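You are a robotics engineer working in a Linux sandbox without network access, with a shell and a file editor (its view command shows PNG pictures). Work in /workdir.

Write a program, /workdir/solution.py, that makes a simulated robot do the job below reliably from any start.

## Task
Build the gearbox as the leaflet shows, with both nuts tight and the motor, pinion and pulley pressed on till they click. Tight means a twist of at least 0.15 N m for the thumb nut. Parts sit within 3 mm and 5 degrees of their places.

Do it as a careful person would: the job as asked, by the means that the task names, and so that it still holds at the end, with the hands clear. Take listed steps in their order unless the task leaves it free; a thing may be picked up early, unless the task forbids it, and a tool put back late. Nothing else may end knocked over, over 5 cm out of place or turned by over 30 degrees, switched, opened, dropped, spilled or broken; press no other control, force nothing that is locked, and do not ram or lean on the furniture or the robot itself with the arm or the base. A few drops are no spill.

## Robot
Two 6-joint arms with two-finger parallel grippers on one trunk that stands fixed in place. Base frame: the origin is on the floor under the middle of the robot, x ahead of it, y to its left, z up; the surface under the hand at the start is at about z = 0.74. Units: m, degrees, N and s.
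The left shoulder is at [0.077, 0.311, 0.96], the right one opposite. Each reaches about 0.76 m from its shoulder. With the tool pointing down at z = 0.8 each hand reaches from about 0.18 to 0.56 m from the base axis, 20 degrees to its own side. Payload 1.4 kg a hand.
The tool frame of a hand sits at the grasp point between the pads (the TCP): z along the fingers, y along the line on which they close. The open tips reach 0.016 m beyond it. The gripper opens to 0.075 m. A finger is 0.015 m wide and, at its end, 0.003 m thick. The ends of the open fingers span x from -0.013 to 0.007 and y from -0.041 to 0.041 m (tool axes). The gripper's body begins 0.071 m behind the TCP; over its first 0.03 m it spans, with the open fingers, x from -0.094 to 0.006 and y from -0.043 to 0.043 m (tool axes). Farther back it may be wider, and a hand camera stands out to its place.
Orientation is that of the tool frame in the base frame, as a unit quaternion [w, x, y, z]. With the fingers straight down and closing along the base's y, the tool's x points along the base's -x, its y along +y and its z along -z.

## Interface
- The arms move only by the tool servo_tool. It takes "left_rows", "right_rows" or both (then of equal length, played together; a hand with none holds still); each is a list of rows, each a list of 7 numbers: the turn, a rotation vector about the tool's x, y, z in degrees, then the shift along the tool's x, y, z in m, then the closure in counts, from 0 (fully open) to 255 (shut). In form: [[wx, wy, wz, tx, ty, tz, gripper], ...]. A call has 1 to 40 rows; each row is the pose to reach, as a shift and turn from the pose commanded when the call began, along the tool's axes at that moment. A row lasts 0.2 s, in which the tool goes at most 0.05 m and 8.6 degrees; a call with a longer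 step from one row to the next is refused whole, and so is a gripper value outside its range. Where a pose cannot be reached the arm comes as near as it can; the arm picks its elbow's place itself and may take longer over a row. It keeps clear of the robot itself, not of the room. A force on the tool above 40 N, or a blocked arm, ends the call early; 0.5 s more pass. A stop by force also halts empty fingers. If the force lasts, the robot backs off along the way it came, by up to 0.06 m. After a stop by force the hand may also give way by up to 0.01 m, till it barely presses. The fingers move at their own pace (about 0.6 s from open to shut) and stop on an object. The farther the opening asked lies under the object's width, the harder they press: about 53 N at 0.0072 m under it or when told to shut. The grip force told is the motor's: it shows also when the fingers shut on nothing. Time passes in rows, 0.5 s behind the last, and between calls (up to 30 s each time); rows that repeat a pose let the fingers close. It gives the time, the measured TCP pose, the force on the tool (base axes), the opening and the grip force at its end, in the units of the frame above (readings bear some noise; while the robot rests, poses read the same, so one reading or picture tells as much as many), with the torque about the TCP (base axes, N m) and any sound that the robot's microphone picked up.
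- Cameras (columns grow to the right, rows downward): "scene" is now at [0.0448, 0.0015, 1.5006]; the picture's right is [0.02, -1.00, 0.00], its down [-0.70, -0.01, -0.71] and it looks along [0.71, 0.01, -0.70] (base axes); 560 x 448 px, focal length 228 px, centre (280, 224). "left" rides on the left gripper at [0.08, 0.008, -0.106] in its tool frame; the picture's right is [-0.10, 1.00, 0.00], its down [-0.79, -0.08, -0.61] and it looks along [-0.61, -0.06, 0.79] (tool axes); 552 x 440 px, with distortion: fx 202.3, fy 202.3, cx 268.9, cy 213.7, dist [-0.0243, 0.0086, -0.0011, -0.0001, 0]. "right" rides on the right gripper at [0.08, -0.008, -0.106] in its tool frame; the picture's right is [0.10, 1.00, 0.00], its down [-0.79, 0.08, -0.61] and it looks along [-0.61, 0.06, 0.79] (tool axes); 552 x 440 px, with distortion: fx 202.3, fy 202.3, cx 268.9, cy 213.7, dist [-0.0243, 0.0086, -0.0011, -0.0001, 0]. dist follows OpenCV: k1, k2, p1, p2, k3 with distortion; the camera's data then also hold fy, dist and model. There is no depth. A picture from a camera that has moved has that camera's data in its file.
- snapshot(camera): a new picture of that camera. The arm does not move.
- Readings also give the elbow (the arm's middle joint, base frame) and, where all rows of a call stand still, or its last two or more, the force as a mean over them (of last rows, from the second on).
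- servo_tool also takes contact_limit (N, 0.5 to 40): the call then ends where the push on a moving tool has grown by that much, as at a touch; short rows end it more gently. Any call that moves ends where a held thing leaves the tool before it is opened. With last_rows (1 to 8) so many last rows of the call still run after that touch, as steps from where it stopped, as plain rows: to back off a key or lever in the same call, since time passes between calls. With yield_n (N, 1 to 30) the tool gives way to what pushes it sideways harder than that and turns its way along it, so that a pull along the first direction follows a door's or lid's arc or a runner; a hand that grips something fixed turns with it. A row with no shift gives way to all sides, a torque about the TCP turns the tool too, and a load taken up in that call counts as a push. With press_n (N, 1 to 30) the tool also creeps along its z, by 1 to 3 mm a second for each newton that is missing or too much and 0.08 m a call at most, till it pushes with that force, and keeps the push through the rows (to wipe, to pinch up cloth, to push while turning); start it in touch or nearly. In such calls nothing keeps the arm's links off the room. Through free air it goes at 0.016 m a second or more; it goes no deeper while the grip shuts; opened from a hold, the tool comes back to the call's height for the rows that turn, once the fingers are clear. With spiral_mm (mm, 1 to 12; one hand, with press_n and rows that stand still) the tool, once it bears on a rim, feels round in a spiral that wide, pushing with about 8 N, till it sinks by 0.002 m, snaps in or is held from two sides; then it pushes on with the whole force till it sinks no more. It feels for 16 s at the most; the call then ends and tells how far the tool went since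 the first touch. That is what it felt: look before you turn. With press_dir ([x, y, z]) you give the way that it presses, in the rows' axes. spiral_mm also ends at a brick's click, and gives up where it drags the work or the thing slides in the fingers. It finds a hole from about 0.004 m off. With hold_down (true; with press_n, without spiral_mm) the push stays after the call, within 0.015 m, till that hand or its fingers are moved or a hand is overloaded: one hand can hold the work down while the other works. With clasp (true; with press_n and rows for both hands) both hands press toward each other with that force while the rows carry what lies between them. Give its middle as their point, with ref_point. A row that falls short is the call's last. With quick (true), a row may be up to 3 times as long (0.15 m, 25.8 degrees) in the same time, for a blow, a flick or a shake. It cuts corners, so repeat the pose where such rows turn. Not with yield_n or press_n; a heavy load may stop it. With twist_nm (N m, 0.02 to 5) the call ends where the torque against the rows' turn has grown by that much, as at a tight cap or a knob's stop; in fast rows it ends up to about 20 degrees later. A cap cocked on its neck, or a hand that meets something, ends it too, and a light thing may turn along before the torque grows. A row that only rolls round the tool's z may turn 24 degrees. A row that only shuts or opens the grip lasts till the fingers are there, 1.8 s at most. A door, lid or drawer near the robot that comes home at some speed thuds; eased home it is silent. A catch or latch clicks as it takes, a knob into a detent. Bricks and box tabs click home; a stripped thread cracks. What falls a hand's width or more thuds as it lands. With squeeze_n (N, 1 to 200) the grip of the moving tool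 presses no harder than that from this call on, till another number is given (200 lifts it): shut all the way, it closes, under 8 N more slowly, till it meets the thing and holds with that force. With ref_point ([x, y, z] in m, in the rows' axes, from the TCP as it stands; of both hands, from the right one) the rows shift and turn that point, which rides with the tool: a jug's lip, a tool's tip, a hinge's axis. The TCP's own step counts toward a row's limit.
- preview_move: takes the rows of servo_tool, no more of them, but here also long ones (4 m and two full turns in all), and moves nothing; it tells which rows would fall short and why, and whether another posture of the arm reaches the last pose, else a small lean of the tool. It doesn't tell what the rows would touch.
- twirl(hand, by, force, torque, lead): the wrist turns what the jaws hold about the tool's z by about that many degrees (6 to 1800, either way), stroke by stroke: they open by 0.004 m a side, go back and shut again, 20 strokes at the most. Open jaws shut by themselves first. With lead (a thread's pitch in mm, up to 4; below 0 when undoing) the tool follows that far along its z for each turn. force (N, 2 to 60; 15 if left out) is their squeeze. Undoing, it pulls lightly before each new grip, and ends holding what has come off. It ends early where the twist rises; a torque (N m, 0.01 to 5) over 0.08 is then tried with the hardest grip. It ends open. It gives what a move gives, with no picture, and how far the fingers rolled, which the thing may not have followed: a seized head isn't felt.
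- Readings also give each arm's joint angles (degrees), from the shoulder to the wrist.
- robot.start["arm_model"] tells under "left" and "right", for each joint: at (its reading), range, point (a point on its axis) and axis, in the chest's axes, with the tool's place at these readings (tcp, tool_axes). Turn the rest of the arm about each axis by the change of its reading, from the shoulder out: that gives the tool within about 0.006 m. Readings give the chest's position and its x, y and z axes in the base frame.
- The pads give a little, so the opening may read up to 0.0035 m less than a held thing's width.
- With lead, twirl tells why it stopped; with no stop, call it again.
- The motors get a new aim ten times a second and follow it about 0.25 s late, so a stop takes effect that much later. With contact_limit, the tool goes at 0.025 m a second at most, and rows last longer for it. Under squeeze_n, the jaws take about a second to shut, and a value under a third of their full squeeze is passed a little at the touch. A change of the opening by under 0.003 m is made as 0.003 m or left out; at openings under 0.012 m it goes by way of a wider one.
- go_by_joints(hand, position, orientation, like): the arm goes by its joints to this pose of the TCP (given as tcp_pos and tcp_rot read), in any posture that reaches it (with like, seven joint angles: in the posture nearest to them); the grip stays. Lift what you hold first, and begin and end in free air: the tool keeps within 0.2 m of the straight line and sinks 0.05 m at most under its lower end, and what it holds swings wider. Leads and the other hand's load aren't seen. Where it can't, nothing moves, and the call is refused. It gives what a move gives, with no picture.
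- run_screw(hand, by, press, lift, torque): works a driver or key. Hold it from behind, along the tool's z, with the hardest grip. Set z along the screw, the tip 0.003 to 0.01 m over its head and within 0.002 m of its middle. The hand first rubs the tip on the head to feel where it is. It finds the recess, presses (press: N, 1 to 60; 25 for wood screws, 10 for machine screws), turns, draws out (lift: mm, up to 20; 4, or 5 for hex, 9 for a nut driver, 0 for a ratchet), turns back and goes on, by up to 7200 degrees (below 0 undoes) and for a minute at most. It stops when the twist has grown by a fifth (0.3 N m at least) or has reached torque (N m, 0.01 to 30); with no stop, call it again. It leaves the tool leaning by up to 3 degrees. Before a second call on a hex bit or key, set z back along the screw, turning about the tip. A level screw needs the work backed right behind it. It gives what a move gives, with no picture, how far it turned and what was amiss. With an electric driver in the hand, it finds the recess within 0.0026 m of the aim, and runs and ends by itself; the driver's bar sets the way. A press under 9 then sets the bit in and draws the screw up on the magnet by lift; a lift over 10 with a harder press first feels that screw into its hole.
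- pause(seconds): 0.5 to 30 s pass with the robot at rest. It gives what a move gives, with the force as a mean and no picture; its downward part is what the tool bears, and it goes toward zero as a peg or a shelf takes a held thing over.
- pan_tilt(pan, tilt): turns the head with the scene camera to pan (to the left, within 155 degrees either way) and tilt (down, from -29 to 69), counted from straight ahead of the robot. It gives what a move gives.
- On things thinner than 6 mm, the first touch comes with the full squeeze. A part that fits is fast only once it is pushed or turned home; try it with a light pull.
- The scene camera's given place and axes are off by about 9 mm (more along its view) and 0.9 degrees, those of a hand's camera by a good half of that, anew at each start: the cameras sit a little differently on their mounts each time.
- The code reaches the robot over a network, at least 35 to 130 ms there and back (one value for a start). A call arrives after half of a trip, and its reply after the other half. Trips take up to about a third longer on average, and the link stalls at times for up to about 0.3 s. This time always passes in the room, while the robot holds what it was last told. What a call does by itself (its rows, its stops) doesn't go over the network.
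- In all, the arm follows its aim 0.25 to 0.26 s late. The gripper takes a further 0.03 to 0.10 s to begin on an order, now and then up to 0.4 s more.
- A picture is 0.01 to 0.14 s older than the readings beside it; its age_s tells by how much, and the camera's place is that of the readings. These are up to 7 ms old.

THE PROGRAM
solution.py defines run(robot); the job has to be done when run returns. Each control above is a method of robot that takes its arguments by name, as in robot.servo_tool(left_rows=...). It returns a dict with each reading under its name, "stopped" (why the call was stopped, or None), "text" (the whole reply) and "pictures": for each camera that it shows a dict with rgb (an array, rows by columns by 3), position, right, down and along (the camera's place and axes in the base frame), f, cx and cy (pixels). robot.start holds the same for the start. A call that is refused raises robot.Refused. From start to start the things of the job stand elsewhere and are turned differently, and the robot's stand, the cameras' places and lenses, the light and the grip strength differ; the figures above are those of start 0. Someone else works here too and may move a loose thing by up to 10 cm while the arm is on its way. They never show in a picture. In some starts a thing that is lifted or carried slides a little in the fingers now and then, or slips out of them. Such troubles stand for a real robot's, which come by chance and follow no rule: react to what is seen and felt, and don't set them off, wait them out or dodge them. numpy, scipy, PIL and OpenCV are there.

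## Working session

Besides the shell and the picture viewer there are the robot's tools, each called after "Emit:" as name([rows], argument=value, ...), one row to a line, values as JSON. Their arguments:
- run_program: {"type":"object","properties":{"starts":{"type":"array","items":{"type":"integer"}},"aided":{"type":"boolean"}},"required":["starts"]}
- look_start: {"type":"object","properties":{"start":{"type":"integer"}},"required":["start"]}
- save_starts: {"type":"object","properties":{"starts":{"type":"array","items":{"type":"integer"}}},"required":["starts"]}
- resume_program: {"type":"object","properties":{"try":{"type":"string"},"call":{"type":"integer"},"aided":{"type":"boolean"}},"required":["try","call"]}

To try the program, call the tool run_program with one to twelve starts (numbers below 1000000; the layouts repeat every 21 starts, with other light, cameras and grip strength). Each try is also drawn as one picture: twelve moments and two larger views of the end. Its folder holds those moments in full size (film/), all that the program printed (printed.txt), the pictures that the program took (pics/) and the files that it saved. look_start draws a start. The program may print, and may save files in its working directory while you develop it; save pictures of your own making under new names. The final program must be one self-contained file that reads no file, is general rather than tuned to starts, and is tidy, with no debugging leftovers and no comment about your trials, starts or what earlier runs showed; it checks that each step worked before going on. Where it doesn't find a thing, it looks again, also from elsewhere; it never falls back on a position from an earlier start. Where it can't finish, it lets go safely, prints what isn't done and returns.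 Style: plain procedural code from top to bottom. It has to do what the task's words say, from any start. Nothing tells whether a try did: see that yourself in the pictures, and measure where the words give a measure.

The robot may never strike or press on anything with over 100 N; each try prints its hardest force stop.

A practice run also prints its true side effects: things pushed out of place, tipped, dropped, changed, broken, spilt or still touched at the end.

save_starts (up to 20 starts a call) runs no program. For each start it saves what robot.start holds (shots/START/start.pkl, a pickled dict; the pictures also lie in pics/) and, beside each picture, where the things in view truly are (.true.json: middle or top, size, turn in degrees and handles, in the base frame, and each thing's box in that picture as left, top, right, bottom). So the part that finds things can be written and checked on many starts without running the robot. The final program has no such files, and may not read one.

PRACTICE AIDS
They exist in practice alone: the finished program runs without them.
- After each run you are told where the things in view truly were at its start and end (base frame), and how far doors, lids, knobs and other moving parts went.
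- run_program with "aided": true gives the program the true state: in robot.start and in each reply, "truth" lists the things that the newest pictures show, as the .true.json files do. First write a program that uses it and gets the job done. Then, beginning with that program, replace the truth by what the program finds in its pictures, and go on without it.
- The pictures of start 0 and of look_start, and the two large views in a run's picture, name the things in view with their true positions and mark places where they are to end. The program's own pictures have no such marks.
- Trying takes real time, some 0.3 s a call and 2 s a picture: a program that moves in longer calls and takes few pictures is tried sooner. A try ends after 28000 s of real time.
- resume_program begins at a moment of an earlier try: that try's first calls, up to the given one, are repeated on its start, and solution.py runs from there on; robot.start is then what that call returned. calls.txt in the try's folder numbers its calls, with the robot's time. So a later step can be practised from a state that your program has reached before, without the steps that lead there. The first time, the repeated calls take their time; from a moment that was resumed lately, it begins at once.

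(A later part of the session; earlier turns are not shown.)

```bash
cd /workdir; cat src/c_*.py src/d_*.py
```

```text
# ---------------------------------------------------------------- pictures

# log(red / green), log(blue / green) and log(brightness / the board's) of each stuff: on
# upright faces, which mirror the green board, on top faces, and the spread of both.
COLOURS = {
    "room": ((0.08, -0.17, 0.2), (0.08, -0.17, 0.2), (0.08, 0.13, 0.5)),
    "finger": ((0.02, -0.17, -1.05), (0.02, -0.17, -1.05), (0.08, 0.12, 0.35)),
    "board": ((0.3, -0.41, -0.6), (-0.34, -0.44, 0.0), (0.11, 0.13, 0.25)),
    "label": ((0.02, -0.16, 0.25), (0.02, -0.16, 0.25), (0.08, 0.13, 0.6)),
    "wood": ((0.15, -0.45, -0.3), (0.15, -0.35, 0.3), (0.09, 0.15, 0.4)),
    "metal": ((-0.1, -0.2, -0.1), (0.02, -0.04, 0.33), (0.07, 0.08, 0.22)),
    "steel": ((-0.05, -0.17, -0.1), (0.0, -0.05, 0.3), (0.1, 0.14, 0.5)),
    "mirror": ((-0.28, -0.45, -0.4), (0.0, -0.03, 0.5), (0.17, 0.18, 0.3)),
    "terminal": ((-0.4, -0.25, -0.7), (-0.4, -0.25, -0.7), (0.3, 0.15, 0.6)),
    "black": ((-0.15, -0.25, -1.35), (0.02, -0.04, -0.5), (0.12, 0.12, 0.33)),
    "grey": ((-0.12, -0.16, -0.45), (-0.03, -0.05, 0.2), (0.07, 0.08, 0.22)),
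    "white": ((0.0, -0.1, 0.05), (0.0, -0.02, 0.6), (0.05, 0.07, 0.25)),
    "brass": ((-0.03, -1.15, -0.6), (0.18, -0.9, -0.15), (0.13, 0.33, 0.28)),
    "yellow": ((0.2, -1.2, -0.4), (0.11, -1.2, 0.3), (0.08, 0.24, 0.3)),
    "orange": ((0.62, -0.8, -0.8), (0.5, -0.66, 0.1), (0.16, 0.16, 0.3)),
    "red": ((1.15, -0.23, -0.7), (1.02, -0.1, -0.28), (0.27, 0.11, 0.3)),
    "blue": ((-0.43, 0.43, -0.55), (-0.43, 0.47, -0.05), (0.14, 0.13, 0.3)),
    "teal": ((-0.72, -0.41, -0.84), (-0.8, -0.37, -0.25), (0.17, 0.09, 0.35)),
}


def tints(light):
    """The measures of COLOURS, from linear light."""
    levels = 255 * np.maximum(light, 0) ** 0.45 + 12
    red, green, blue = np.moveaxis(np.log(levels), -1, 0)
    return np.stack([red - green, blue - green, np.log(levels.mean(-1))], -1)


def likeness(tint, stuff, top):
    mean, sigma = COLOURS[stuff][top], COLOURS[stuff][2]
    return 1 / (1 + (np.square((tint - mean) / sigma).sum(-1) / 8) ** 2)


def make_view(camera, picture):
    light = cv2.GaussianBlur((picture["rgb"] / 255).astype(np.float32) ** 2.2, (0, 0), 0.6)
    tint = tints(light)
    green = (tint[..., 0] < -0.13) & (tint[..., 1] < -0.2) & (tint[..., 0] - tint[..., 1] > -0.15)
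    tint[..., 2] -= np.median(tint[green, 2]) if green.any() else 0
    return dict(frame=camera + " camera", light=light, tint=tint, green=green,
                focal=np.array([picture["f"], picture.get("fy", picture["f"])]),
                centre=np.array([picture["cx"], picture["cy"]]),
                lens=np.array(picture.get("dist", np.zeros(5)), float))


def distorted(view, flat):
    k1, k2, p1, p2, k3 = view["lens"]
    x, y = flat[..., 0], flat[..., 1]
    r2 = np.minimum(x * x + y * y, 4)
    k = 1 + r2 * (k1 + r2 * (k2 + r2 * k3))
    return np.stack([x * k + 2 * p1 * x * y + p2 * (r2 + 2 * x * x),
                     y * k + 2 * p2 * x * y + p1 * (r2 + 2 * y * y)], -1)


def project(view, eye, points):
    seen = (points - eye[:3, 3]) @ eye[:3, :3]
    flat = seen[..., :2] / np.maximum(seen[..., 2:], 1)
    return distorted(view, flat) * view["focal"] + view["centre"]


def rays(view, eye, pixels):
    flat = goal = (pixels - view["centre"]) / view["focal"]
    for _ in range(4):
        flat = flat + goal - distorted(view, flat)
    return unit(np.c_[flat, np.ones(len(flat))] @ eye[:3, :3].T)


def in_picture(view, pixels, margin=6):
    size = np.array(view["green"].shape[::-1])
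    return ((pixels > margin) & (pixels < size - 1 - margin)).all(-1)


def scenery(left_out=()):
    """All solids, each with its frame's name and pose."""
    return [(name, place, shape) for name, frame in frames.items()
            if frame["solids"] and name not in left_out
            for place in [where(name)] for shape in frame["solids"]]


def cast(origin, directions, solids, swell=0.0):
    """Distance, solid number and face normal of each ray's first hit."""
    depth, hit = np.full(len(directions), np.inf), np.full(len(directions), -1)
    normal = np.zeros_like(directions)
    for number, (_, place, shape) in enumerate(solids):
        offset = carried(place, shape["middle"]) - origin
        outside = offset @ offset - (shape["radius"] + 4) ** 2
        near = np.flatnonzero(directions @ offset > (np.sqrt(outside) if outside > 0 else -np.inf))
        if not len(near) or (shape["stuff"] == "lens" and outside < 0):
            continue
        normals = shape["planes"][:, :3] @ place[:3, :3].T
        margin = 2.5 if shape["stuff"] == "hand" else swell
        height = normals @ (origin - place[:3, 3]) + shape["planes"][:, 3] - margin
        slope = directions[near] @ normals.T + 1e-12
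        entries = np.where(slope < 0, -height / slope, -np.inf)
        entry = entries.max(1)
        leave = np.where(slope > 0, -height / slope, np.inf).min(1)
        first = (0 < entry) & (entry < np.minimum(leave, depth[near]))
        depth[near[first]], hit[near[first]] = entry[first], number
        normal[near[first]] = normals[entries[first].argmax(1)]
    return depth, hit, normal


def subset(table, kept):
    return {key: column[kept] for key, column in table.items()}


def outline_points(shape, eye, focal):
    """Points, directions and stretch numbers along the edges that a solid shows to the eye."""
    planes, lines = shape["planes"], shape["lines"]
    front = planes[:, :3] @ eye + planes[:, 3] > 0
    sharp = (planes[lines[:, 2], :3] * planes[lines[:, 3], :3]).sum(1) < 0.6
    one, two = front[lines[:, 2]], front[lines[:, 3]]
    lines = lines[(one != two) | (one & sharp & (shape["stuff"] != "finger"))]
    starts = shape["corners"][lines[:, 0]]
    spans = shape["corners"][lines[:, 1]] - starts
    step = min(np.linalg.norm(eye - shape["middle"]), 300) / focal * (2 + shape["radius"] / 100)
    ends = np.cumsum(np.r_[0, np.linalg.norm(spans, axis=1)])
    marks = np.arange(step / 2, ends[-1], step)
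    line = np.searchsorted(ends, marks) - 1
    share = (marks - ends[line]) / (ends[line + 1] - ends[line])
    x, y, _ = ((starts + spans / 2 - shape["middle"]) / shape["half"]).T
    stretch = 4 * lines[:, 4] + 2 * (x + 0.9 * y > 0) + (y > 0.9 * x)
    return starts[line] + share[:, None] * spans[line], unit(spans)[line], stretch[line]


def expected_edges(view, solids):
    """The edge points that should show in the picture, with what lies on either side."""
    eye, pieces = where(view["frame"]), []
    for number, (_, place, shape) in enumerate(solids):
        local, along, stretch = outline_points(shape, carried(inverse(place), eye[:3, 3]),
                                               view["focal"][0])
        pieces.append((local, carried(place, local), along @ place[:3, :3].T,
                       np.full(len(local), number), 12 * number + stretch))
    edges = dict(zip(("local", "point", "along", "solid", "stretch"),
                     map(np.concatenate, zip(*pieces))))
    edges["pixel"] = project(view, eye, edges["point"])
    sight = edges["point"] - eye[:3, 3]
    edges = subset(edges, in_picture(view, edges["pixel"]) & (sight @ eye[:3, 2] > 20))
    sight = edges["point"] - eye[:3, 3]
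    depth = cast(eye[:3, 3], unit(sight), solids, -0.2)[0]
    edges = subset(edges, depth > np.linalg.norm(sight, axis=1) - 0.4)
    along = unit(project(view, eye, edges["point"] + 0.1 * edges["along"]) - edges["pixel"])
    edges["across"] = along[:, ::-1] * (1, -1)
    beside = [edges["pixel"] + s * edges["across"] for s in (-0.7, 0.7, -2.2, 2.2)]
    _, hit, normal = cast(eye[:3, 3], rays(view, eye, np.vstack(beside)), solids)
    stuff = np.array([shape["stuff"] for _, _, shape in solids] + ["room"])[hit].reshape(4, -1)
    normal = normal.reshape(4, -1, 3)
    edges["stuff"], edges["top"] = stuff[:2].T, normal[:2, :, 2].T > 0.7
    edges["clean"] = (stuff[:2] == stuff[2:]).all(0)
    edges["frame"] = np.array([list(frames).index(name) for name, _, _ in solids])[edges["solid"]]
    edges["rough"] = np.array([shape["rough"] for _, _, shape in solids])[edges["solid"]]
    dark = np.isin(stuff[:2], ("black", "finger")).all(0)
    marked = (stuff[0] != stuff[1]) | ((normal[0] * normal[1]).sum(1) < 0.6)
    return subset(edges, marked & ~dark & ~np.isin(stuff, ("hand", "lens")).any(0))


def sampled(image, pixels):
    pixels = pixels.astype(np.float32)
    return cv2.remap(image, pixels[..., 0], pixels[..., 1], cv2.INTER_CUBIC,
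                     borderMode=cv2.BORDER_REPLICATE)


def find_edges(view, edges, reach):
    """For each expected point, the offsets of the three likeliest edges across it."""
    widest = int(reach.max() + 3)
    offsets = np.arange(-widest, widest + 0.1, 0.5)
    across = edges["across"]
    line = edges["pixel"][:, None] + offsets[:, None] * across[:, None]
    aside = 0.8 * across[:, None, ::-1] * (1, -1)
    profile = (sampled(view["light"], line + aside) + sampled(view["light"], line - aside)) / 2
    slope = np.linalg.norm(profile[:, 2:] - profile[:, :-2], axis=2)
    before, peak, after = slope[:, 2:-4], slope[:, 3:-3], slope[:, 4:-2]
    offsets = offsets[4:-4]
    score = peak * 115 / (np.abs(profile[:, 4:-4]).mean(2) + 0.01) ** 0.55
    score *= (peak > before) & (peak >= after) & (np.abs(offsets) <= reach[:, None])
    colours = np.array([[COLOURS[stuff] for stuff in pair] for pair in edges["stuff"]])
    means = np.where(edges["top"][..., None], colours[:, :, 1], colours[:, :, 0])
    sigma = np.linalg.norm(np.hypot(colours[:, :, 2], np.ptp(colours[:, :, :2], axis=2) / 2), axis=1)
    contrast = (means[:, 1] - means[:, 0]) / sigma
    strength = np.square(contrast).sum(1, keepdims=True)
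    tint = tints(profile)
    shown = ((tint[:, 8:] - tint[:, :-8]) * (contrast / sigma)[:, None]).sum(2) / (strength + 1e-6)
    score *= np.where(strength > 4, np.clip((shown - 0.08) / 0.3, 0, 1), 1)
    best = np.argsort(-score, axis=1)[:, :3]
    found = offsets + 0.25 * (before - after) / np.minimum(before - 2 * peak + after, -1e-9)
    found, score = np.take_along_axis(found, best, 1), np.take_along_axis(score, best, 1)
    return np.where((score > 0.3 * score[:, :1]) & (score > 4), found, 1e3)


def edge_slopes(view, edges):
    """Where the edge points now fall, across their edges, and how that hangs on the state."""
    eye, eye_twists = located(view["frame"])
    moved = np.zeros(len(edges["frame"]))
    slopes = np.zeros((len(moved), len(belief["covariance"])))
    for number in np.unique(edges["frame"]):
        own = edges["frame"] == number
        place, twists = located(list(frames)[number])
        points, across = carried(place, edges["local"][own]), edges["across"][own]
        moved[own] = ((project(view, eye, points) - edges["pixel"][own]) * across).sum(1)
        seen = (points - eye[:3, 3]) @ eye[:3, :3]
        pull = across * view["focal"] / seen[:, 2:]
        pull = np.c_[pull, -(pull * seen[:, :2]).sum(1) / seen[:, 2]] @ eye[:3, :3].T
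        slopes[own] = np.c_[pull, np.cross(points, pull)] @ (twists - eye_twists)
    return moved, slopes


def fit(view, first_step=None):
    """Corrects the filter by a picture; returns the edge points with their misses in pixels."""
    prior = belief["covariance"]
    change = np.zeros(len(prior)) if first_step is None else first_step
    nudge(change)
    for widest in (8, 5, 3, 1.7, 1, 0.5):
        edges = expected_edges(view, scenery())
        if not len(edges["frame"]):
            return dict(edges, miss=np.zeros(0))
        slopes = edge_slopes(view, edges)[1]
        sigma = np.sqrt(((slopes @ prior) * slopes).sum(1) + 0.25)
        if sigma.max() < 0.7 * widest:
            continue
        sigma = np.minimum(sigma, widest)
        found = find_edges(view, edges, 2.5 * sigma + 1.7)
        _, stretch, count = np.unique(edges["stretch"], return_inverse=True, return_counts=True)
        scale = sigma * edges["rough"]
        trust = np.where(edges["clean"], 1, 0.25) / (1 + count[stretch] / 10) / scale ** 2
        trust[(sigma > 2.5) & ~np.isin(edges["stuff"], ("board", "finger")).any(1)] *= 0.2
        for slack in (2, 1.5, 1, 1, 1):
            moved, slopes = edge_slopes(view, edges)
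            misses = moved[:, None] - found
            miss = misses[np.arange(len(misses)), np.abs(misses).argmin(1)]
            weight = trust / (1 + (miss / (scale * slack)) ** 2) ** 2
            information = slopes.T @ (slopes * weight[:, None])
            posterior = np.linalg.solve(np.eye(len(prior)) + prior @ information, prior)
            step = posterior @ (information @ change - slopes.T @ (weight * miss)) - change
            nudge(step)
            change = change + step
    belief["covariance"] = (posterior + posterior.T) / 2
    view["eye"] = where(view["frame"])
    return dict(edges, miss=miss / edges["rough"])


def agreement(edges, name):
    """The share of a frame's edge points that the picture bears out, and their number."""
    own = edges["frame"] == list(frames).index(name)
    return (np.abs(edges["miss"][own]) < 0.7).sum() / max(own.sum(), 1), own.sum()


def coarse_step(view):
    """The change of state that lays the board over the green of the picture."""
    eye, twists = located(view["frame"])
    green = np.where(view["green"][::4, ::4], 1, -1).astype(np.float32)
    pixels = np.argwhere(np.ones_like(green))[:, ::-1] * 4.0
    solids = scenery()
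    hit = cast(eye[:3, 3], rays(view, eye, pixels), solids)[1]
    worth = {"board": 1, "hand": 0, "finger": 0, "lens": 0}
    expected = np.array([worth.get(shape["stuff"], -1) for _, _, shape in solids] + [-1])[hit]
    match = cv2.matchTemplate(green, expected.reshape(green.shape)[10:-10, 10:-10].astype(np.float32),
                              cv2.TM_CCORR)
    shift = (np.array(cv2.minMaxLoc(match)[3]) - 10) * 4.0
    spot = pixels[expected > 0].mean(0)
    seen, wanted = rays(view, eye, np.array([spot + shift, spot]))
    gain = belief["covariance"] @ twists.T
    return gain[:, 3:] @ np.linalg.solve(twists[3:] @ gain[:, 3:], np.cross(seen, wanted))


# ---------------------------------------------------------------- moving

class Failure(Exception):
    """A step that did not work out."""


job = dict(clicks=0)
DRAG = np.radians([0.3, 0.8, 0.7, 0.5, 0.35, 0.25])
STIFFNESS = np.array([80, 80, 80, 10, 10, 10])


def call(name, **arguments):
    reply = getattr(job["robot"], name)(**arguments)
    for hand in HANDS:
        read_arm(hand, reply)
    job["reply"] = reply
    job["clicks"] += "snap" in str(reply.get("heard"))
    return reply


def take_picture(camera):
    return job["robot"].snapshot(camera=camera)["pictures"][camera]


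def tool_at(place, heading, tilt, lean=0):
    """A tool pose: fingers down, tilted towards the heading and leant round it."""
    rotation = Rotation.from_euler("ZXY", (heading, lean, 180 - tilt), degrees=True)
    return pose(place, rotation.as_matrix())


def lifted(place, height):
    return pose(UP * height) @ place


def drawn_back(tool, distance):
    """Like lifted, but in the plane of the pads."""
    return pose(distance * unit(UP - tool[2, 1] * tool[:3, 1])) @ tool


def angles_for(hand, goal, near=None):
    """The joint readings at which the tool truly stands at a bench pose, and the miss."""
    near = arms[hand]["angles"] if near is None else near
    errors = joint_errors(hand)
    angles, miss = backward(hand, where(None, "base") @ goal, near + errors)
    return angles - errors, miss


def jump(hand, goal):
    """Goes by the joints to a pose in the base frame; the aim is known exactly after it."""
    arm = arms[hand]
    angles = backward(hand, goal, arm["angles"])[0]
    call("go_by_joints", hand=hand, position=(goal[:3, 3] / 1000).tolist(),
         orientation=np.roll(Rotation.from_matrix(goal[:3, :3]).as_quat(), 1).tolist(),
         like=np.degrees(np.insert(angles, 2, 0)).tolist())
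    arm.update(aim=angles, adrift=False)


def between(start, end, share):
    rotation = turn(share * turn_vector(end @ inverse(start))) @ start[:3, :3]
    return pose(start[:3, 3] + share * (end[:3, 3] - start[:3, 3]), rotation)


def row_count(start, end, step, degrees):
    return max(np.linalg.norm(end[:3, 3] - start[:3, 3]) / step,
               np.degrees(np.linalg.norm(turn_vector(end @ inverse(start)))) / degrees)


def play(hand, aims, **options):
    """Sends joint aims as rows. Returns whether they all ran."""
    arm = arms[hand]
    poses = [forward(hand, arm["aim"])[0]]
    for aim in aims:
        start, end = poses[-1], forward(hand, aim)[0]
        count = int(row_count(start, end, 48, 8.3)) + 1
        poses += [between(start, end, (i + 1) / count) for i in range(count)]
    closure = float(np.clip(255 * (1 - arm["opening"] / 75), 0, 255))
    for first in range(0, len(poses) - 1, 40):
        steps = [inverse(poses[first]) @ place for place in poses[first + 1:first + 41]]
        rows = [[*np.degrees(turn_vector(s)).tolist(), *(s[:3, 3] / 1000).tolist(), closure]
                for s in steps]
        reply = call("servo_tool", **{hand + "_rows": rows}, **options)
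        if reply["stopped"] or "out of reach" in reply["text"]:
            arm.update(aim=arm["angles"], adrift=True)
            return False
    arm["aim"] = aims[-1]
    return True


def led(hand, path, gain=6):
    """Aims that lead a joint path by the friction's dead band, in each joint's direction."""
    arm, aims = arms[hand], []
    lead = arm["aim"] - arm["angles"]
    for before, angles in zip([arm["angles"]] + path, path):
        lead = np.clip(lead + gain * (angles - before), *arm["drag"])
        aims.append(angles + lead)
    return aims


def learn_drag(hand, before, planned):
    """Joints that have just moved show where their dead band ends."""
    arm = arms[hand]
    lead, moved = arm["aim"] - arm["angles"], arm["angles"] - before
    for side, sign in enumerate((-1, 1)):
        edge = arm["drag"][side]
        slid = (sign * moved > np.radians(0.15)) & (np.abs(planned - edge) < 0.1 * DRAG)
        edge += 0.4 * np.clip(lead - edge, -DRAG, DRAG) * (slid | (sign * (lead - edge) > 0))
    middle, half = arm["drag"].mean(0), np.diff(arm["drag"], axis=0)[0] / 2
    half = np.clip(half, 0.6 * DRAG, 1.8 * DRAG)
    arm["drag"] = np.array([middle - half, middle + half])


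def strain(hand, angles, point, newtons):
    """The lead that makes the soft joints press straight down at a bench point."""
    base = where(None, "base")
    twists = forward(hand, angles + joint_errors(hand))[1]
    force = -newtons / 1000 * base[:3, 2]
    return np.r_[force, np.cross(carried(base, point), force)] @ twists / STIFFNESS


def joint_path(hand, waypoints, step):
    """Joint readings along straight stretches through bench poses, easing in and out."""
    poses = [where(hand)] + list(waypoints)
    ends = np.cumsum([0] + [row_count(a, b, step, step / 4.5) + 1e-6 for a, b in zip(poses, poses[1:])])
    count = int(ends[-1] + min(3, 2 * np.sqrt(ends[-1]))) + 1
    speeds = np.minimum(np.minimum(np.arange(1, count + 1), np.arange(count, 0, -1) ** 1.5 / 2), 3)
    path = [arms[hand]["angles"]]
    for mark in np.cumsum(speeds) / speeds.sum() * ends[-1]:
        i = min(np.searchsorted(ends, mark), len(ends) - 1)
        goal = between(poses[i - 1], poses[i], (mark - ends[i - 1]) / (ends[i] - ends[i - 1]))
        path.append(angles_for(hand, goal, path[-1])[0])
    return path[1:]


def move(hand, *waypoints, step=30):
    """Moves through free air."""
    arm = arms[hand]
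    path = joint_path(hand, waypoints, step)
    aims = led(hand, path)
    before = ([arm["angles"]] + path)[max(0, len(path) - 4)]
    if not play(hand, aims):
        raise Failure(f"the {hand} arm was stopped ({job['reply']['stopped']})")
    if not arm["adrift"]:
        learn_drag(hand, before, aims[-1] - path[-1])


def set_opening(hand, opening, **options):
    arms[hand]["opening"] = opening
    play(hand, [arms[hand]["aim"]] * 2, **options)
```

```bash
cd /workdir; cat src/e_*.py src/f_*.py
```

```text
# ---------------------------------------------------------------- finding things

def find_board():
    """Places the robot on the bench by the green board in the head camera's picture."""
    for pan, tilt in ((0, 50), (30, 50), (-30, 50), (0, 65), (0, 30)):
        call("pan_tilt", pan=pan, tilt=tilt)
        picture = take_picture("scene")
        view, eye = make_view("scene", picture), camera_pose(picture)
        set_up_camera("scene", "base", eye, 1.8)
        green = cv2.morphologyEx(view["green"].astype(np.uint8), cv2.MORPH_OPEN, np.ones((3, 3)))
        count, labels, stats, _ = cv2.connectedComponentsWithStats(green)
        for label in sorted(range(1, count), key=lambda i: -stats[i, cv2.CC_STAT_AREA])[:4]:
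            sight = rays(view, eye, np.argwhere(labels == label)[:, ::-1] * 1.0)
            spots = eye[:3, 3] + sight * ((765 - eye[2, 3]) / np.minimum(sight[:, 2:], -0.05))
            middle, sides, angle = cv2.minAreaRect(spots[:, :2].astype(np.float32))
            if abs(max(sides) - 600) > 70 or abs(min(sides) - 290) > 50:
                continue
            heading = (angle + (90 if sides[0] > sides[1] else 0) + 90) % 180 - 90
            bench = pose((*middle, 765)) @ yawed(heading)
            set_frame("base", None, inverse(bench), spread((15, 15, 6), (0.2, 0.2, 1.5)))
            if agreement(fit(view), "board")[0] > 0.4:
                return
    raise Failure("the board is not to be seen")


def explain(view):
    """Notes how far the known things let the eye see, and how well they account for each pixel."""
    solids, size, tint = scenery(ARM_FRAMES) + view["hands"], view["green"].shape, view["tint"]
    pixels = np.argwhere(np.ones((size[0] // 2, size[1] // 2)))[:, ::-1] * 2.0 + 0.5
    depth, hit, _ = cast(view["eye"][:3, 3], rays(view, view["eye"], pixels), solids, 0.5)
    view["depth"], hit = (a.reshape(size[0] // 2, -1).repeat(2, 0).repeat(2, 1) for a in (depth, hit))
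    stuffs = np.array([shape["stuff"] for _, _, shape in solids] + ["room"])
    view["open"] = ~np.isin(stuffs, ("room", "finger", "hand", "lens"))[hit]
    shaded = view["green"] & (likeness(tint, "teal", 1) < 0.3)
    view["explained"] = np.maximum(likeness(tint, "board", 1), shaded * np.clip(2 + 2 * tint[..., 2], 0, 1))
    for stuff in set(stuffs) & set(COLOURS) - {"board"}:
        own = cv2.dilate((stuffs == stuff)[hit].astype(np.uint8), np.ones((5, 5))) > 0
        fits = likeness(tint[own], stuff, 0) + likeness(tint[own], stuff, 1)
        view["explained"][own] = np.maximum(view["explained"][own], np.minimum(2 * fits, 1))
    view["gains"] = {}


def gain_map(view, stuff, top):
    """How much better a stuff accounts for each pixel than the known things do."""
    if (stuff, top) not in view["gains"]:
        alike = np.minimum(1.5 * likeness(view["tint"], stuff, top), 1)
        view["gains"][stuff, top] = (alike - view["explained"]) / (alike + view["explained"] + 0.2)
    return view["gains"][stuff, top]


def skin(name, rest, sight):
    """Evenly spread points on the side of a part that is in sight, with the stuff and face at each."""
    right = unit(np.cross(sight, UP))
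    plane = np.array([right, np.cross(sight, right)])
    outline = carried(rest, corners_of(name)) @ plane.T
    rows = 21 if name == "bridge" else 11
    marks = (np.argwhere(np.ones((rows, rows))) + 0.5) / rows
    origin = -2000 * sight
    directions = unit((outline.min(0) + marks * np.ptp(outline, axis=0)) @ plane - origin)
    depth, hit, normal = cast(origin, directions, [(name, rest, shape) for shape in SHAPES[name]], -0.7)
    met = np.flatnonzero(hit >= 0)
    faces = [(SHAPES[name][hit[i]]["stuff"], int(normal[i, 2] > 0.7)) for i in met]
    return origin + directions[met] * depth[met, None], faces


def pixels_of(view, points):
    """The rows and columns at which bench points fall, and whether they would show there."""
    pixels = project(view, view["eye"], points)
    shown = in_picture(view, pixels, 2)
    column, row = np.moveaxis(np.where(shown[..., None], pixels + 0.5, 0).astype(int), -1, 0)
    shown &= view["depth"][row, column] > np.linalg.norm(points - view["eye"][:3, 3], axis=-1) - 12
    return row, column, shown & view["open"][row, column]


def scores(views, name, rest, spots):
    """How much better the pictures are explained by the part resting at each spot."""
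    gain, shows = np.zeros((2, len(spots)))
    for view in views:
        sights = spots - view["eye"][:3, 3]
        near = np.minimum(220 / np.linalg.norm(sights, axis=1), 1) ** 2
        kinds, kind = np.unique((unit(sights) * 3).round(), axis=0, return_inverse=True)
        for own in (kind == number for number in range(len(kinds))):
            local, faces = skin(name, rest, unit(sights[own].mean(0)))
            row, column, shown = pixels_of(view, spots[own, None] + local)
            better = [gain_map(view, *face)[row[:, i], column[:, i]] for i, face in enumerate(faces)]
            gain[own] += near[own] * (np.transpose(better) * shown).mean(1)
            shows[own] += near[own] * shown.mean(1)
    return gain / (shows + 0.2)


def grid(middle, half_x, half_y, step):
    x, y = np.mgrid[-half_x:half_x + 0.1:step, -half_y:half_y + 0.1:step]
    return np.c_[x.ravel(), y.ravel(), 0 * x.ravel()] + middle


def ground():
    """Places on the board and on the plate."""
    spots = grid((0, 0, 0), 144, 300, 4)
    spots[(np.abs(spots - where("plate")[:3, 3])[:, :2] < (35, 107)).all(1), 2] = 8
    return spots


def search(views, name, spots, rest, yaws):
    """The score and the pose of the likeliest place for a part that rests in a given way."""
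    corners = carried(rest, corners_of(name))
    hints = np.zeros(len(spots))
    for view in views:
        best = np.max([gain_map(view, shape["stuff"], top) for shape in SHAPES[name] for top in (0, 1)], 0)
        row, column, shown = pixels_of(view, spots + UP * (corners[:, 2].max() - 3))
        hints += shown * cv2.dilate(np.maximum(cv2.blur(best, (3, 3)), 0), np.ones((5, 5)))[row, column]
    spots = spots[np.argsort(-hints)[:max(1, min(500, (hints > 0.1).sum()))]]
    step = 4
    while step >= 1:
        table = np.array([scores(views, name, yawed(yaw) @ rest, spots) for yaw in yaws])
        i, j = np.unravel_index(table.argmax(), table.shape)
        found = table[i, j], pose(spots[j]) @ yawed(yaws[i]) @ rest
        step /= 2
        spots = grid(spots[j], 2 * step, 2 * step, step)
        if len(yaws) > 1:
            yaws = yaws[i] + (yaws[1] - yaws[0]) / 2 * np.arange(-1, 2)
    return found


def search_upright(views, name):
    """Seeks a part on the ground, on what it is served on, and on its pin if it was there."""
    part, spots = PARTS[name], ground()
    yaws = {"bridge": np.arange(-84, 85, 6), "motor": np.arange(-90, 90, 30)}.get(name, [0])
    if name == "pinion":
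        spots = np.vstack([spots, PEG])
    if name == "bridge":
        spots[:, 2] = 10
    if part.get("tried"):
        heights = np.arange(0, part["entry"] - part["seat"] + 1, 2)
        spots = np.vstack([spots, seat_of(name)[:3, 3] + heights[:, None] * UP])
    return search(views, name, spots, pose(), yaws)


# ---------------------------------------------------------------- planning

TIP = np.array([6.7, 0, 16])


def hand_solids(hand, tool, opening):
    solids = [(hand, tool, shape) for shape in frames[hand]["solids"]]
    for side in (-1, 1):
        place = tool @ pose((0, side * opening / 2, 0))
        solids += [(hand, place, shape) for shape in frames[hand, side]["solids"]]
    return solids


def obstacles(*left_out):
    """The solids on the bench, without the hands and what they hold."""
    held = [name for name, frame in frames.items() if frame["parent"] in HANDS]
    return scenery((*HANDS, *held, *left_out))


def gap_between(place, shape, other_place, other):
    points = carried(inverse(other_place) @ place, shape["ribs"])
    return (points @ other["planes"][:, :3].T + other["planes"][:, 3]).max(1).min()


def clearance(moving, still, enough=10.0):
    """The least distance between two sets of solids, up to what is enough."""
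    middles = np.array([carried(place, shape["middle"]) for _, place, shape in still])
    radii = np.array([shape["radius"] for _, _, shape in still])
    for _, place, shape in moving:
        apart = (carried(inverse(place), middles) @ shape["planes"][:, :3].T
                 + shape["planes"][:, 3]).max(1) - radii
        for i in np.flatnonzero(apart < enough):
            enough = min(enough, gap_between(place, shape, *still[i][1:]),
                         gap_between(*still[i][1:], place, shape))
    return enough


def ease(hand, tool):
    """How many degrees the arm stays from its joints' ends and from full stretch at a pose."""
    start = np.radians([0, 30, 80, 35, 90, 0])
    angles, miss = angles_for(hand, tool, start)
    low, high = arms[hand]["limits"].T
    margins = np.degrees(np.minimum(angles - low, high - angles))
    return -90 if miss > 0.5 else min(margins[2] - 20, 4 * (margins.min() - 6))


def grip_pose(name, heading, tilt, lean=0):
    """The tool's pose on an upright part, with the fingertips just short of its axis."""
    tool = tool_at((0, 0, 0), heading, tilt, lean)
    tips = carried(yawed(heading), (-1.5, 0, PARTS[name]["low"]))
    return pose(tips - carried(tool, TIP), tool[:3, :3])


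def worth(hand, name, place, heading, tilt, opening, around):
    """How good a grip is by its room and its reach."""
    tool = pose(place[:3, 3]) @ grip_pose(name, heading, tilt)
    reach = min(ease(hand, tool), ease(hand, lifted(tool, 40)))
    if reach <= 5:
        return -np.inf
    room = clearance(hand_solids(hand, tool, opening), around, 5)
    return room + min(room, 2) + min(reach, 52) / 8 + min(reach, 35) / 10 - abs(heading + SIDE[hand] * 25) / 40


def sweep_of(hand, name, tilt):
    """The headings from which and to which a hand can turn a nut."""
    headings = [heading for heading in range(-90, 91, 5)
                if ease(hand, seat_of(name) @ grip_pose(name, heading, tilt)) > 25]
    return max(headings, default=0), min(headings, default=0)


def plan_bridge_grip():
    """The bar is taken across its width, with the hand leaning as far as the reach needs."""
    plans = []
    for hand in HANDS:
        for lean in (0, 7, 14, 20):
            grip = grip_pose("bridge", -90 * SIDE[hand], 45, lean * SIDE[hand])
            floor = 1.5 + 16 * np.sin(np.radians(lean)) - where("bridge")[2, 3]
            grip = lifted(grip, max(0, floor - PARTS["bridge"]["low"]))
            reach = ease(hand, standing("bridge") @ grip)
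            plans.append((min(reach, 35) - lean / 10, hand, lean, grip))
    reach, hand, _, grip = max(plans)
    if reach < 0:
        raise Failure("the bridge is out of reach")
    return dict(hand=hand, grip=grip, tilt=45, put=-90 * SIDE[hand], set_down=grip)


def plan_grip(name):
    """The hand and its tilt, its grip on the part, and its heading at the seat."""
    if name == "bridge":
        return plan_bridge_grip()
    width, here, plans = PARTS[name]["width"], where(name), []
    around = [solid for solid in obstacles(name) if solid[2]["stuff"] != "board"]
    for hand in HANDS:
        headings = SIDE[hand] * np.arange(-100, 61, 10)
        for tilt in (26, 31, 36, 42, 48):
            bonus = -tilt / 5 - (np.diff(sweep_of(hand, name, tilt))[0] / 15 if "nut" in name else 0)
            fetches = [(worth(hand, name, here, h, tilt, width + 16, around), h) for h in headings]
            if name == "motor":
                pairs = [(fetch, (fetch[1] - heading_of(here) + 90) % 180 - 90) for fetch in fetches]
                pairs = [(fetch, (worth(hand, name, seat_of(name), put, tilt, width + 5, around)
                                  - abs(put) / 4, put)) for fetch, put in pairs if abs(put) < 22]
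            else:
                pairs = [(max(fetches), max((worth(hand, name, seat_of(name), h, tilt, width + 5, around), h)
                                            for h in headings))]
            plans += [(fetch[0] + put[0] + bonus, hand, tilt, fetch[1], put[1]) for fetch, put in pairs]
    best, hand, tilt, fetch, put = max(plans)
    if best < -10:
        raise Failure(f"there is no way to take hold of the {name}")
    return dict(hand=hand, grip=grip_pose(name, fetch, tilt), tilt=tilt, put=put,
                set_down=grip_pose(name, put, tilt))


def plan_watch(hand, target, heading, working):
    """A pose from which a hand's camera sees a point from aside, clear of the working hand."""
    side, mount = -SIDE[hand], frames[hand + " camera"]["local"]
    around, choices = obstacles(), []
    for bearing in range(10, 91, 10):
        apart = abs(side * bearing - heading)
        for distance in (150, 180, 210, 250):
            for rise in (40, 70, 100):
                for aside in (-45, -32, -18, 0, 20):
                    cost = distance / 30 + abs(min(apart, 110) - 70) / 12 + rise / 40 + abs(aside + 25) / 40
                    choices.append((cost, bearing, distance, rise, aside))
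    for _, bearing, distance, rise, aside in sorted(choices):
        eye = target + carried(yawed(side * bearing), (-distance, 0, rise))
        tool = tool_at((0, 0, 0), side * (bearing + aside), 42)
        tool = pose(eye - carried(tool, mount[:3, 3]), tool[:3, :3])
        solids = hand_solids(hand, tool, 75)
        sight = unit(target + [(0, 0, 0), (0, 0, 15), (12, 0, 5), (-12, 0, 5), (0, 12, 5), (0, -12, 5)] - eye)
        if (np.isinf(cast(eye, sight, solids)[0]).all() and clearance(solids, working, 28) >= 28
                and clearance(solids, around, 18) >= 18 and ease(hand, tool) > 5):
            return tool
    return None
```

```bash
cd /workdir; cat src/g_*.py src/h_*.py src/i_*.py
```

```text
# ---------------------------------------------------------------- looking and travelling

def look(hand):
    """Takes a picture with a hand's camera and corrects the filter by it."""
    view = make_view(hand, take_picture(hand))
    doubt(hand, np.repeat([0, np.radians(0.02)], 6))
    memory = remembered()
    for attempt in range(3):
        doubt(hand, np.repeat([0, np.radians(attempt / 2)], 6))
        rough = attempt == 2 or not arms[hand]["aligned"]
        view["edges"] = fit(view, coarse_step(view) if rough else None)
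        shares, counts = np.array([agreement(view["edges"], name) for name in ("board", "plate")]).T
        view["sound"] = shares @ counts > 0.5 * counts.sum()
        if view["sound"]:
            arms[hand]["aligned"] = True
            break
        recall(memory)
        note('   look failed', hand, attempt, shares, counts)
    view["eye"] = where(view["frame"])
    view["hands"] = [solid for solid in scenery() if solid[0] in ARM_FRAMES]
    note_misses(hand, view)
    return view


def verdict(view, name):
    """1 if a picture bears out a part's place, -1 if it speaks against it, else 0."""
    share, count = agreement(view["edges"], name)
    return 0 if count < 10 or not view["sound"] else 1 if share > 0.42 else -1


def confirm(hand, name, sigmas):
    """Looks whether a part is where it is thought to be, or off by about the sigmas."""
    view = look(hand)
    if verdict(view, name) >= 0:
        return verdict(view, name)
    memory = remembered()
    for share in (0.4, 1):
        doubt(name, share * sigmas)
        view["edges"] = fit(view)
        note('   refit', hand, name, np.round(agreement(view["edges"], name), 2), frames[name]["local"][:3, 3] - memory[0][name]["local"][:3, 3])
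        if verdict(view, name) > 0:
            return 1
        recall(memory)
    return -1


def load_of(hand):
    return [name for name in PARTS if frames[name]["parent"] == hand]


def solids_at(hand, tool):
    """The hand and what it holds, with the tool at a pose."""
    solids = hand_solids(hand, tool, max(arms[hand]["gap"], arms[hand]["opening"]))
    for name in load_of(hand):
        solids += [(name, tool @ frames[name]["local"], shape) for shape in SHAPES[name]]
    return solids


def on_side(hand, x, y, z, heading, tilt):
    """A tool pose that is given for the left hand and mirrored for the right."""
    return tool_at((x, SIDE[hand] * y, z), SIDE[hand] * heading, tilt)


def route(hand, goal):
    """Waypoints up, across as low as is safe, and down to a pose."""
    start, other = where(hand), solids_at(OTHER[hand], where(OTHER[hand]))
    around = obstacles() + other
    count = int(row_count(start, goal, 20, 10)) + 2
    for extra in range(0, 100, 12):
        height = max(start[2, 3], goal[2, 3] + 8) + extra
        rise, fall = lifted(start, height - start[2, 3]), lifted(goal, height - goal[2, 3])
        if (all(clearance(solids_at(hand, between(rise, fall, share)), around, 14) >= 14
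                for share in np.linspace(0, 1, count))
                and all(clearance(solids_at(hand, between(fall, goal, share)), other, 14) >= 14
                        for share in (0.5, 1))):
            return rise, rise, fall, fall, goal
    return None


def regain_aim(hand):
    """After a stop the arm's aim is unknown; a short move by the joints sets it anew."""
    if arms[hand]["adrift"]:
        move(hand, lifted(where(hand), 12), step=10)
        jump(hand, lifted(forward(hand, arms[hand]["angles"])[0], 15))


def travel(hand, goal, make_way=True):
    """Goes to a pose; the other hand, if it is empty, gets out of the way."""
    regain_aim(hand)
    waypoints = route(hand, goal)
    if waypoints is None and make_way and not load_of(OTHER[hand]):
        park(OTHER[hand])
        waypoints = route(hand, goal)
    if waypoints is None:
        raise Failure(f"the way of the {hand} hand is blocked")
    move(hand, *waypoints)


def park(hand):
    travel(hand, on_side(hand, -170, 330, 140, -25, 25), False)


def settle(hand, goal, above, across, upright, tries):
    """Comes down to a pose again and again, each time aiming off by the last miss.

    Friction repeats itself only when every joint arrives from the same side."""
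    arm = arms[hand]
    angles = angles_for(hand, goal)[0]
    rise = angles_for(hand, above)[0] - angles
    away = rise + 2.2 * DRAG * np.sign(rise)
    edge = np.where(rise > 0, *arm["drag"])
    lead = arm["aim"] - arm["angles"]
    aim = angles + np.where(np.abs(lead - edge) < 0.6 * DRAG, lead, edge)
    for attempt in range(tries):
        miss = goal[:3, 3] - where(hand)[:3, 3]
        note('   settle', miss)
        if np.hypot(*miss[:2]) < across and abs(miss[2]) < upright:
            return
        if not play(hand, [aim + share * away for share in (1, 1, 0.5, 0.2, 0)]):
            raise Failure(f"the {hand} arm was stopped ({job['reply']['stopped']})")
        aim = aim + (angles - arm["angles"]) * (1 if attempt < 1 else 0.7)


def lower(hand, depth):
    """Goes on down from a settled pose, with the joints' lead unchanged."""
    arm, start = arms[hand], where(hand)
    depths = np.linspace(0, depth, int(abs(depth) / 2) + 2)[1:]
    play(hand, [arm["aim"] + angles_for(hand, lifted(start, -d))[0] - arm["angles"] for d in depths])


# Poses from which the board is searched: x, y, z, heading and tilt.
LOOKOUTS = [(-130, 190, 130, -10, 22), (25, 170, 125, 25, 30), (-20, 170, 130, -55, 28),
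            (-130, 90, 130, 15, 15)]

# Large parts are sought first, so that a small one is not taken for a piece of a large one.
SEARCH_ORDER = ("bridge", "red gear", "blue gear", "yellow gear", "pulley", "white gear",
                "first nut", "first sleeve", "second nut", "second sleeve", "motor", "pinion",
                "long spacer", "short spacer")


def lose(name):
    frames[name].update(parent=None, solids=[])


def survey():
    """Seeks the parts whose places are not known, from more places as long as one is missing."""
    views = []
    for number in range(len(LOOKOUTS)):
        for hand in HANDS:
            arms[hand]["opening"] = 75
            travel(hand, on_side(hand, *LOOKOUTS[number]))
            views += [view for view in [look(hand)] if view["sound"]]
        missing = [name for name in SEARCH_ORDER if not frames[name]["solids"]]
        for name in missing if number and views else []:
            for view in views:
                explain(view)
            score, place = search_upright(views, name)
            note('search', name, place[:3, 3], heading_of(place), score)
            if score > (0.27 if number < len(LOOKOUTS) - 1 else 0.15):
                sigmas = spread((2.5, 2.5, 1.5 * (place[2, 3] > 0)), (0, 0, {"bridge": 2, "motor": 15}.get(name, 0)))
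                set_frame(name, None, place, sigmas, SHAPES[name])
        if all(frames[name]["solids"] for name in PARTS):
            return


# ---------------------------------------------------------------- handling parts

MOVED = spread((6, 6, 0), 0)
SLID = spread((4, 0.3, 4), (0.5, 10, 0.5))


def take_hold(hand, name):
    """Tells the filter that the part now rides between the pads."""
    heading, place = heading_of(where(hand)), where(name)
    if name != "bridge":
        away = heading - heading_of(place)
        frames[name].update(parent=None, local=place @ yawed(180 * round(away / 180) if name == "motor" else away))
    attach(name, hand)
    if name == "bridge":
        doubt(name, spread((1, 2, 1), 2))
        return
    local = frames[name]["local"]
    doubt(name, spread((0.4, 2, 0.4), (2, 1, 2)))
    axis = unit(local[:3, 2] * (1, 0, 1))
    square = pose(local[:3, 3] * (1, 0, 1), turn(np.cross(local[:3, 2], axis)) @ local[:3, :3])
    constrain(name, hand, square, spread((np.inf, 0.15, np.inf), (0.4, np.inf, 0.4)))


def tool_over(hand, name, height):
    """The tool's pose that holds a part upright over its seat, with its foot at a height."""
    goal = lifted(seat_of(name), height - PARTS[name]["seat"])
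    if name not in ("motor", "bridge"):
        goal = goal @ yawed(arms[hand]["put"])
    return goal @ inverse(frames[name]["local"])


def foot_height(name):
    """The height of the highest point of a part's underside."""
    corners = corners_of(name)
    return carried(where(name, "plate"), corners[corners[:, 2] == 0])[:, 2].max()


def on_its_pin(name):
    return np.hypot(*offset_of(name)[:2]) < 4 and foot_height(name) < PARTS[name]["entry"] - 2.5


def watching_pose(hand, name):
    """A pose from which the other hand's camera will see a part meet its pin."""
    part, arm = PARTS[name], arms[hand]
    target = lifted(seat_of(name), part["entry"] - part["seat"])
    working = []
    for place in (seat_of(name), lifted(target, 25)):
        working += hand_solids(hand, place @ arm["set_down"], part["width"] + 10)
        working += [(name, place, shape) for shape in SHAPES[name]]
    spot = carried(target, (0, -SIDE[hand] * PILLAR if name == "bridge" else 0, 0))
    return plan_watch(OTHER[hand], spot, arm["put"], working)


def go_and_watch(hand):
    """Sends a hand to its watching pose, if it is not there and the way is free."""
    goal = arms[hand]["watch"]
    arms[hand]["opening"] = 75
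    note('   watch', None if goal is None else (goal[:3, 3], heading_of(goal)))
    if goal is not None and row_count(where(hand), goal, 25, 10) > 1 and route(hand, goal):
        travel(hand, goal, False)
        look(hand)


def fetch(name):
    """Takes hold of a part wherever it stands, and returns the hand."""
    part, plan = PARTS[name], plan_grip(name)
    hand, grip = plan["hand"], plan["grip"]
    note('=====', name, hand, plan["tilt"], heading_of(grip), plan["put"])
    arms[hand].update(plan, opening=part["width"] + (10 if name == "bridge" else 16))
    above = height_of(name) - part["low"] + 15
    travel(hand, drawn_back(standing(name) @ grip, above))
    arms[OTHER[hand]]["watch"] = watching_pose(hand, name)
    go_and_watch(OTHER[hand])
    for waypoints in ((above - 7, 0), ()):
        if confirm(hand, name, MOVED) < (1 if waypoints else 0):
            lose(name)
            raise Failure(f"the {name} is not where it was")
        if waypoints:
            move(hand, *(drawn_back(standing(name) @ grip, height) for height in waypoints), step=10)
    goal = standing(name) @ grip
    settle(hand, goal, drawn_back(goal, 6), 2, 1.4, 5)
    too_high = where(hand)[2, 3] - goal[2, 3]
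    if too_high > 1.2:
        lower(hand, too_high)
    note('pick', where(name)[:3, 3], 'off', where(hand)[:3, 3] - (standing(name) @ grip)[:3, 3])
    set_opening(hand, 0, squeeze_n=200)
    note('gap', arms[hand]["gap"], job["reply"][hand + "_finger_force"])
    if abs(arms[hand]["gap"] - part["width"] + 1.5) > 3.5:
        set_opening(hand, part["width"] + 10)
        lose(name)
        raise Failure(f"the fingers missed the {name}")
    take_hold(hand, name)
    return hand


def check_hold(hand, name):
    """Makes sure that the part is still held, and sees where it sits in the fingers."""
    if arms[hand]["gap"] < 3:
        raise Failure(f"the {name} has slipped out")
    doubt(name, SLID / 10)
    seen = [confirm(camera, name, SLID) for camera in (hand, OTHER[hand])]
    note_held(hand, name, seen)


def bear_down(hand, name, height, newtons):
    """The aim that presses a part straight down when its foot is at a height."""
    angles = angles_for(hand, tool_over(hand, name, height))[0]
    return angles + arms[hand]["drag"].mean(0) + strain(hand, angles, seat_of(name)[:3, 3], newtons)


def wiggle(hand, name, radius, degrees):
    """Presses a part lightly on what it rests on and moves it round in small circles."""
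    arm, tool, foot = arms[hand], where(hand), where(name)[:3, 3]
    middle = bear_down(hand, name, foot[2] - 1, 3.5)
    aims = []
    for angle in np.arange(12) * np.pi / 3:
        shifted = pose(foot + radius * np.array([np.cos(angle), np.sin(angle), 0]))
        moved = shifted @ yawed(degrees * np.sin(1.5 * angle)) @ pose(-foot) @ tool
        aims.append(middle + angles_for(hand, moved)[0] - arm["angles"])
    play(hand, aims + [middle])
    note_status('wiggle', hand, name)


def enter(hand, name):
    """Carries a part to its pin and threads it on."""
    entry = PARTS[name]["entry"]
    move(hand, lifted(where(hand), 22), step=10)
    if name == "bridge":
        confirm(hand, name, SLID)
    for _ in range(3):
        travel(hand, tool_over(hand, name, entry + 7))
        PARTS[name]["tried"] = True
        go_and_watch(OTHER[hand])
        check_hold(hand, name)
        settle(hand, tool_over(hand, name, entry + 4), tool_over(hand, name, entry + 10), 0.9, 2, 3)
        lower(hand, where(name)[2, 3] - entry + 4)
        note_status('down', hand, name)
        for radius in (1.5, 2, 2.7):
            if on_its_pin(name):
                return
            if radius > 1.5:
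                check_hold(hand, name)
            wiggle(hand, name, radius, radius / 2 * (name in ("motor", "bridge")))
            if "nut" in name and radius == 2:
                return
        if on_its_pin(name):
            return
    raise Failure(f"the {name} does not go on")


def seat(hand, name):
    """Slides a part down its pin, and presses it home if it has to click."""
    part = PARTS[name]
    heights = np.linspace(where(name)[2, 3], part["seat"], int(abs(offset_of(name)[2]) / 4) + 2)[1:]
    path = [angles_for(hand, tool_over(hand, name, height))[0] for height in heights]
    play(hand, led(hand, path, 2) + [bear_down(hand, name, part["seat"], 3)])
    note_status('seat', hand, name)
    for newtons in range(7, 36, 4):
        if not part.get("pressed") or job["clicks"] > part["clicks"] or arms[hand]["adrift"]:
            break
        play(hand, [bear_down(hand, name, part["seat"], newtons)] * 2)
        note_status('press %d' % newtons, hand, name)
    for degrees in (4, 8, 0):
        play(hand, [bear_down(hand, name, part["seat"], 0.8)] * 2)
        check_hold(hand, name)
        if foot_height(name) < part["seat"] + 1.6 or not degrees:
            return
        wiggle(hand, name, 1, degrees * (name.endswith("gear")) + 0.5)


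def let_go(hand, name):
    part = PARTS[name]
    attach(name, None)
    doubt(name, spread((0.5, 0.5, 2), 1))
    set_opening(hand, part["width"] + 8)
    move(hand, drawn_back(where(hand), height_of(name) - part["low"] + 18), step=10)


def swing(hand, name, tool, heading, newtons=0, **options):
    """Turns a tool pose about a nut's axis to a heading, pressing down along the axis."""
    axis, path = seat_of(name)[:3, 3], [arms[hand]["angles"]]
    degrees = heading - heading_of(tool)
    for angle in np.linspace(0, degrees, int(abs(degrees) / 7.5) + 2)[1:]:
        path.append(angles_for(hand, pose(axis) @ yawed(angle) @ pose(-axis) @ tool, path[-1])[0])
    forces = newtons * np.minimum(np.arange(len(path) - 1)[::-1] / 3, 1)
    aims = [aim + strain(hand, angles, axis, force)
            for aim, angles, force in zip(led(hand, path[1:]), path[1:], forces)]
    return play(hand, aims, **options)


# ---------------------------------------------------------------- the job

def set_up(robot):
    job.update(robot=robot)
    frames["board"] = dict(parent=None, local=pose(), solids=board())
    set_frame("base", None, pose(), spread(0, 0))
    set_frame("plate", None, pose((-5, 2.5, 0)), spread((1, 1, 0), (0, 0, 0.4)), plate())
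    for name in PARTS:
        set_frame(name, None, pose(), spread(0, 0))
    for hand in HANDS:
        set_up_hand(hand, robot.start)
        arms[hand].update(opening=75, drag=np.array([-DRAG, DRAG]), aligned=False)
    for hand in HANDS:
        jump(hand, tool_at((330, SIDE[hand] * 400, 1000), 0, 25))
    find_board()
    for hand in HANDS:
        move(hand, on_side(hand, *LOOKOUTS[0]))
```

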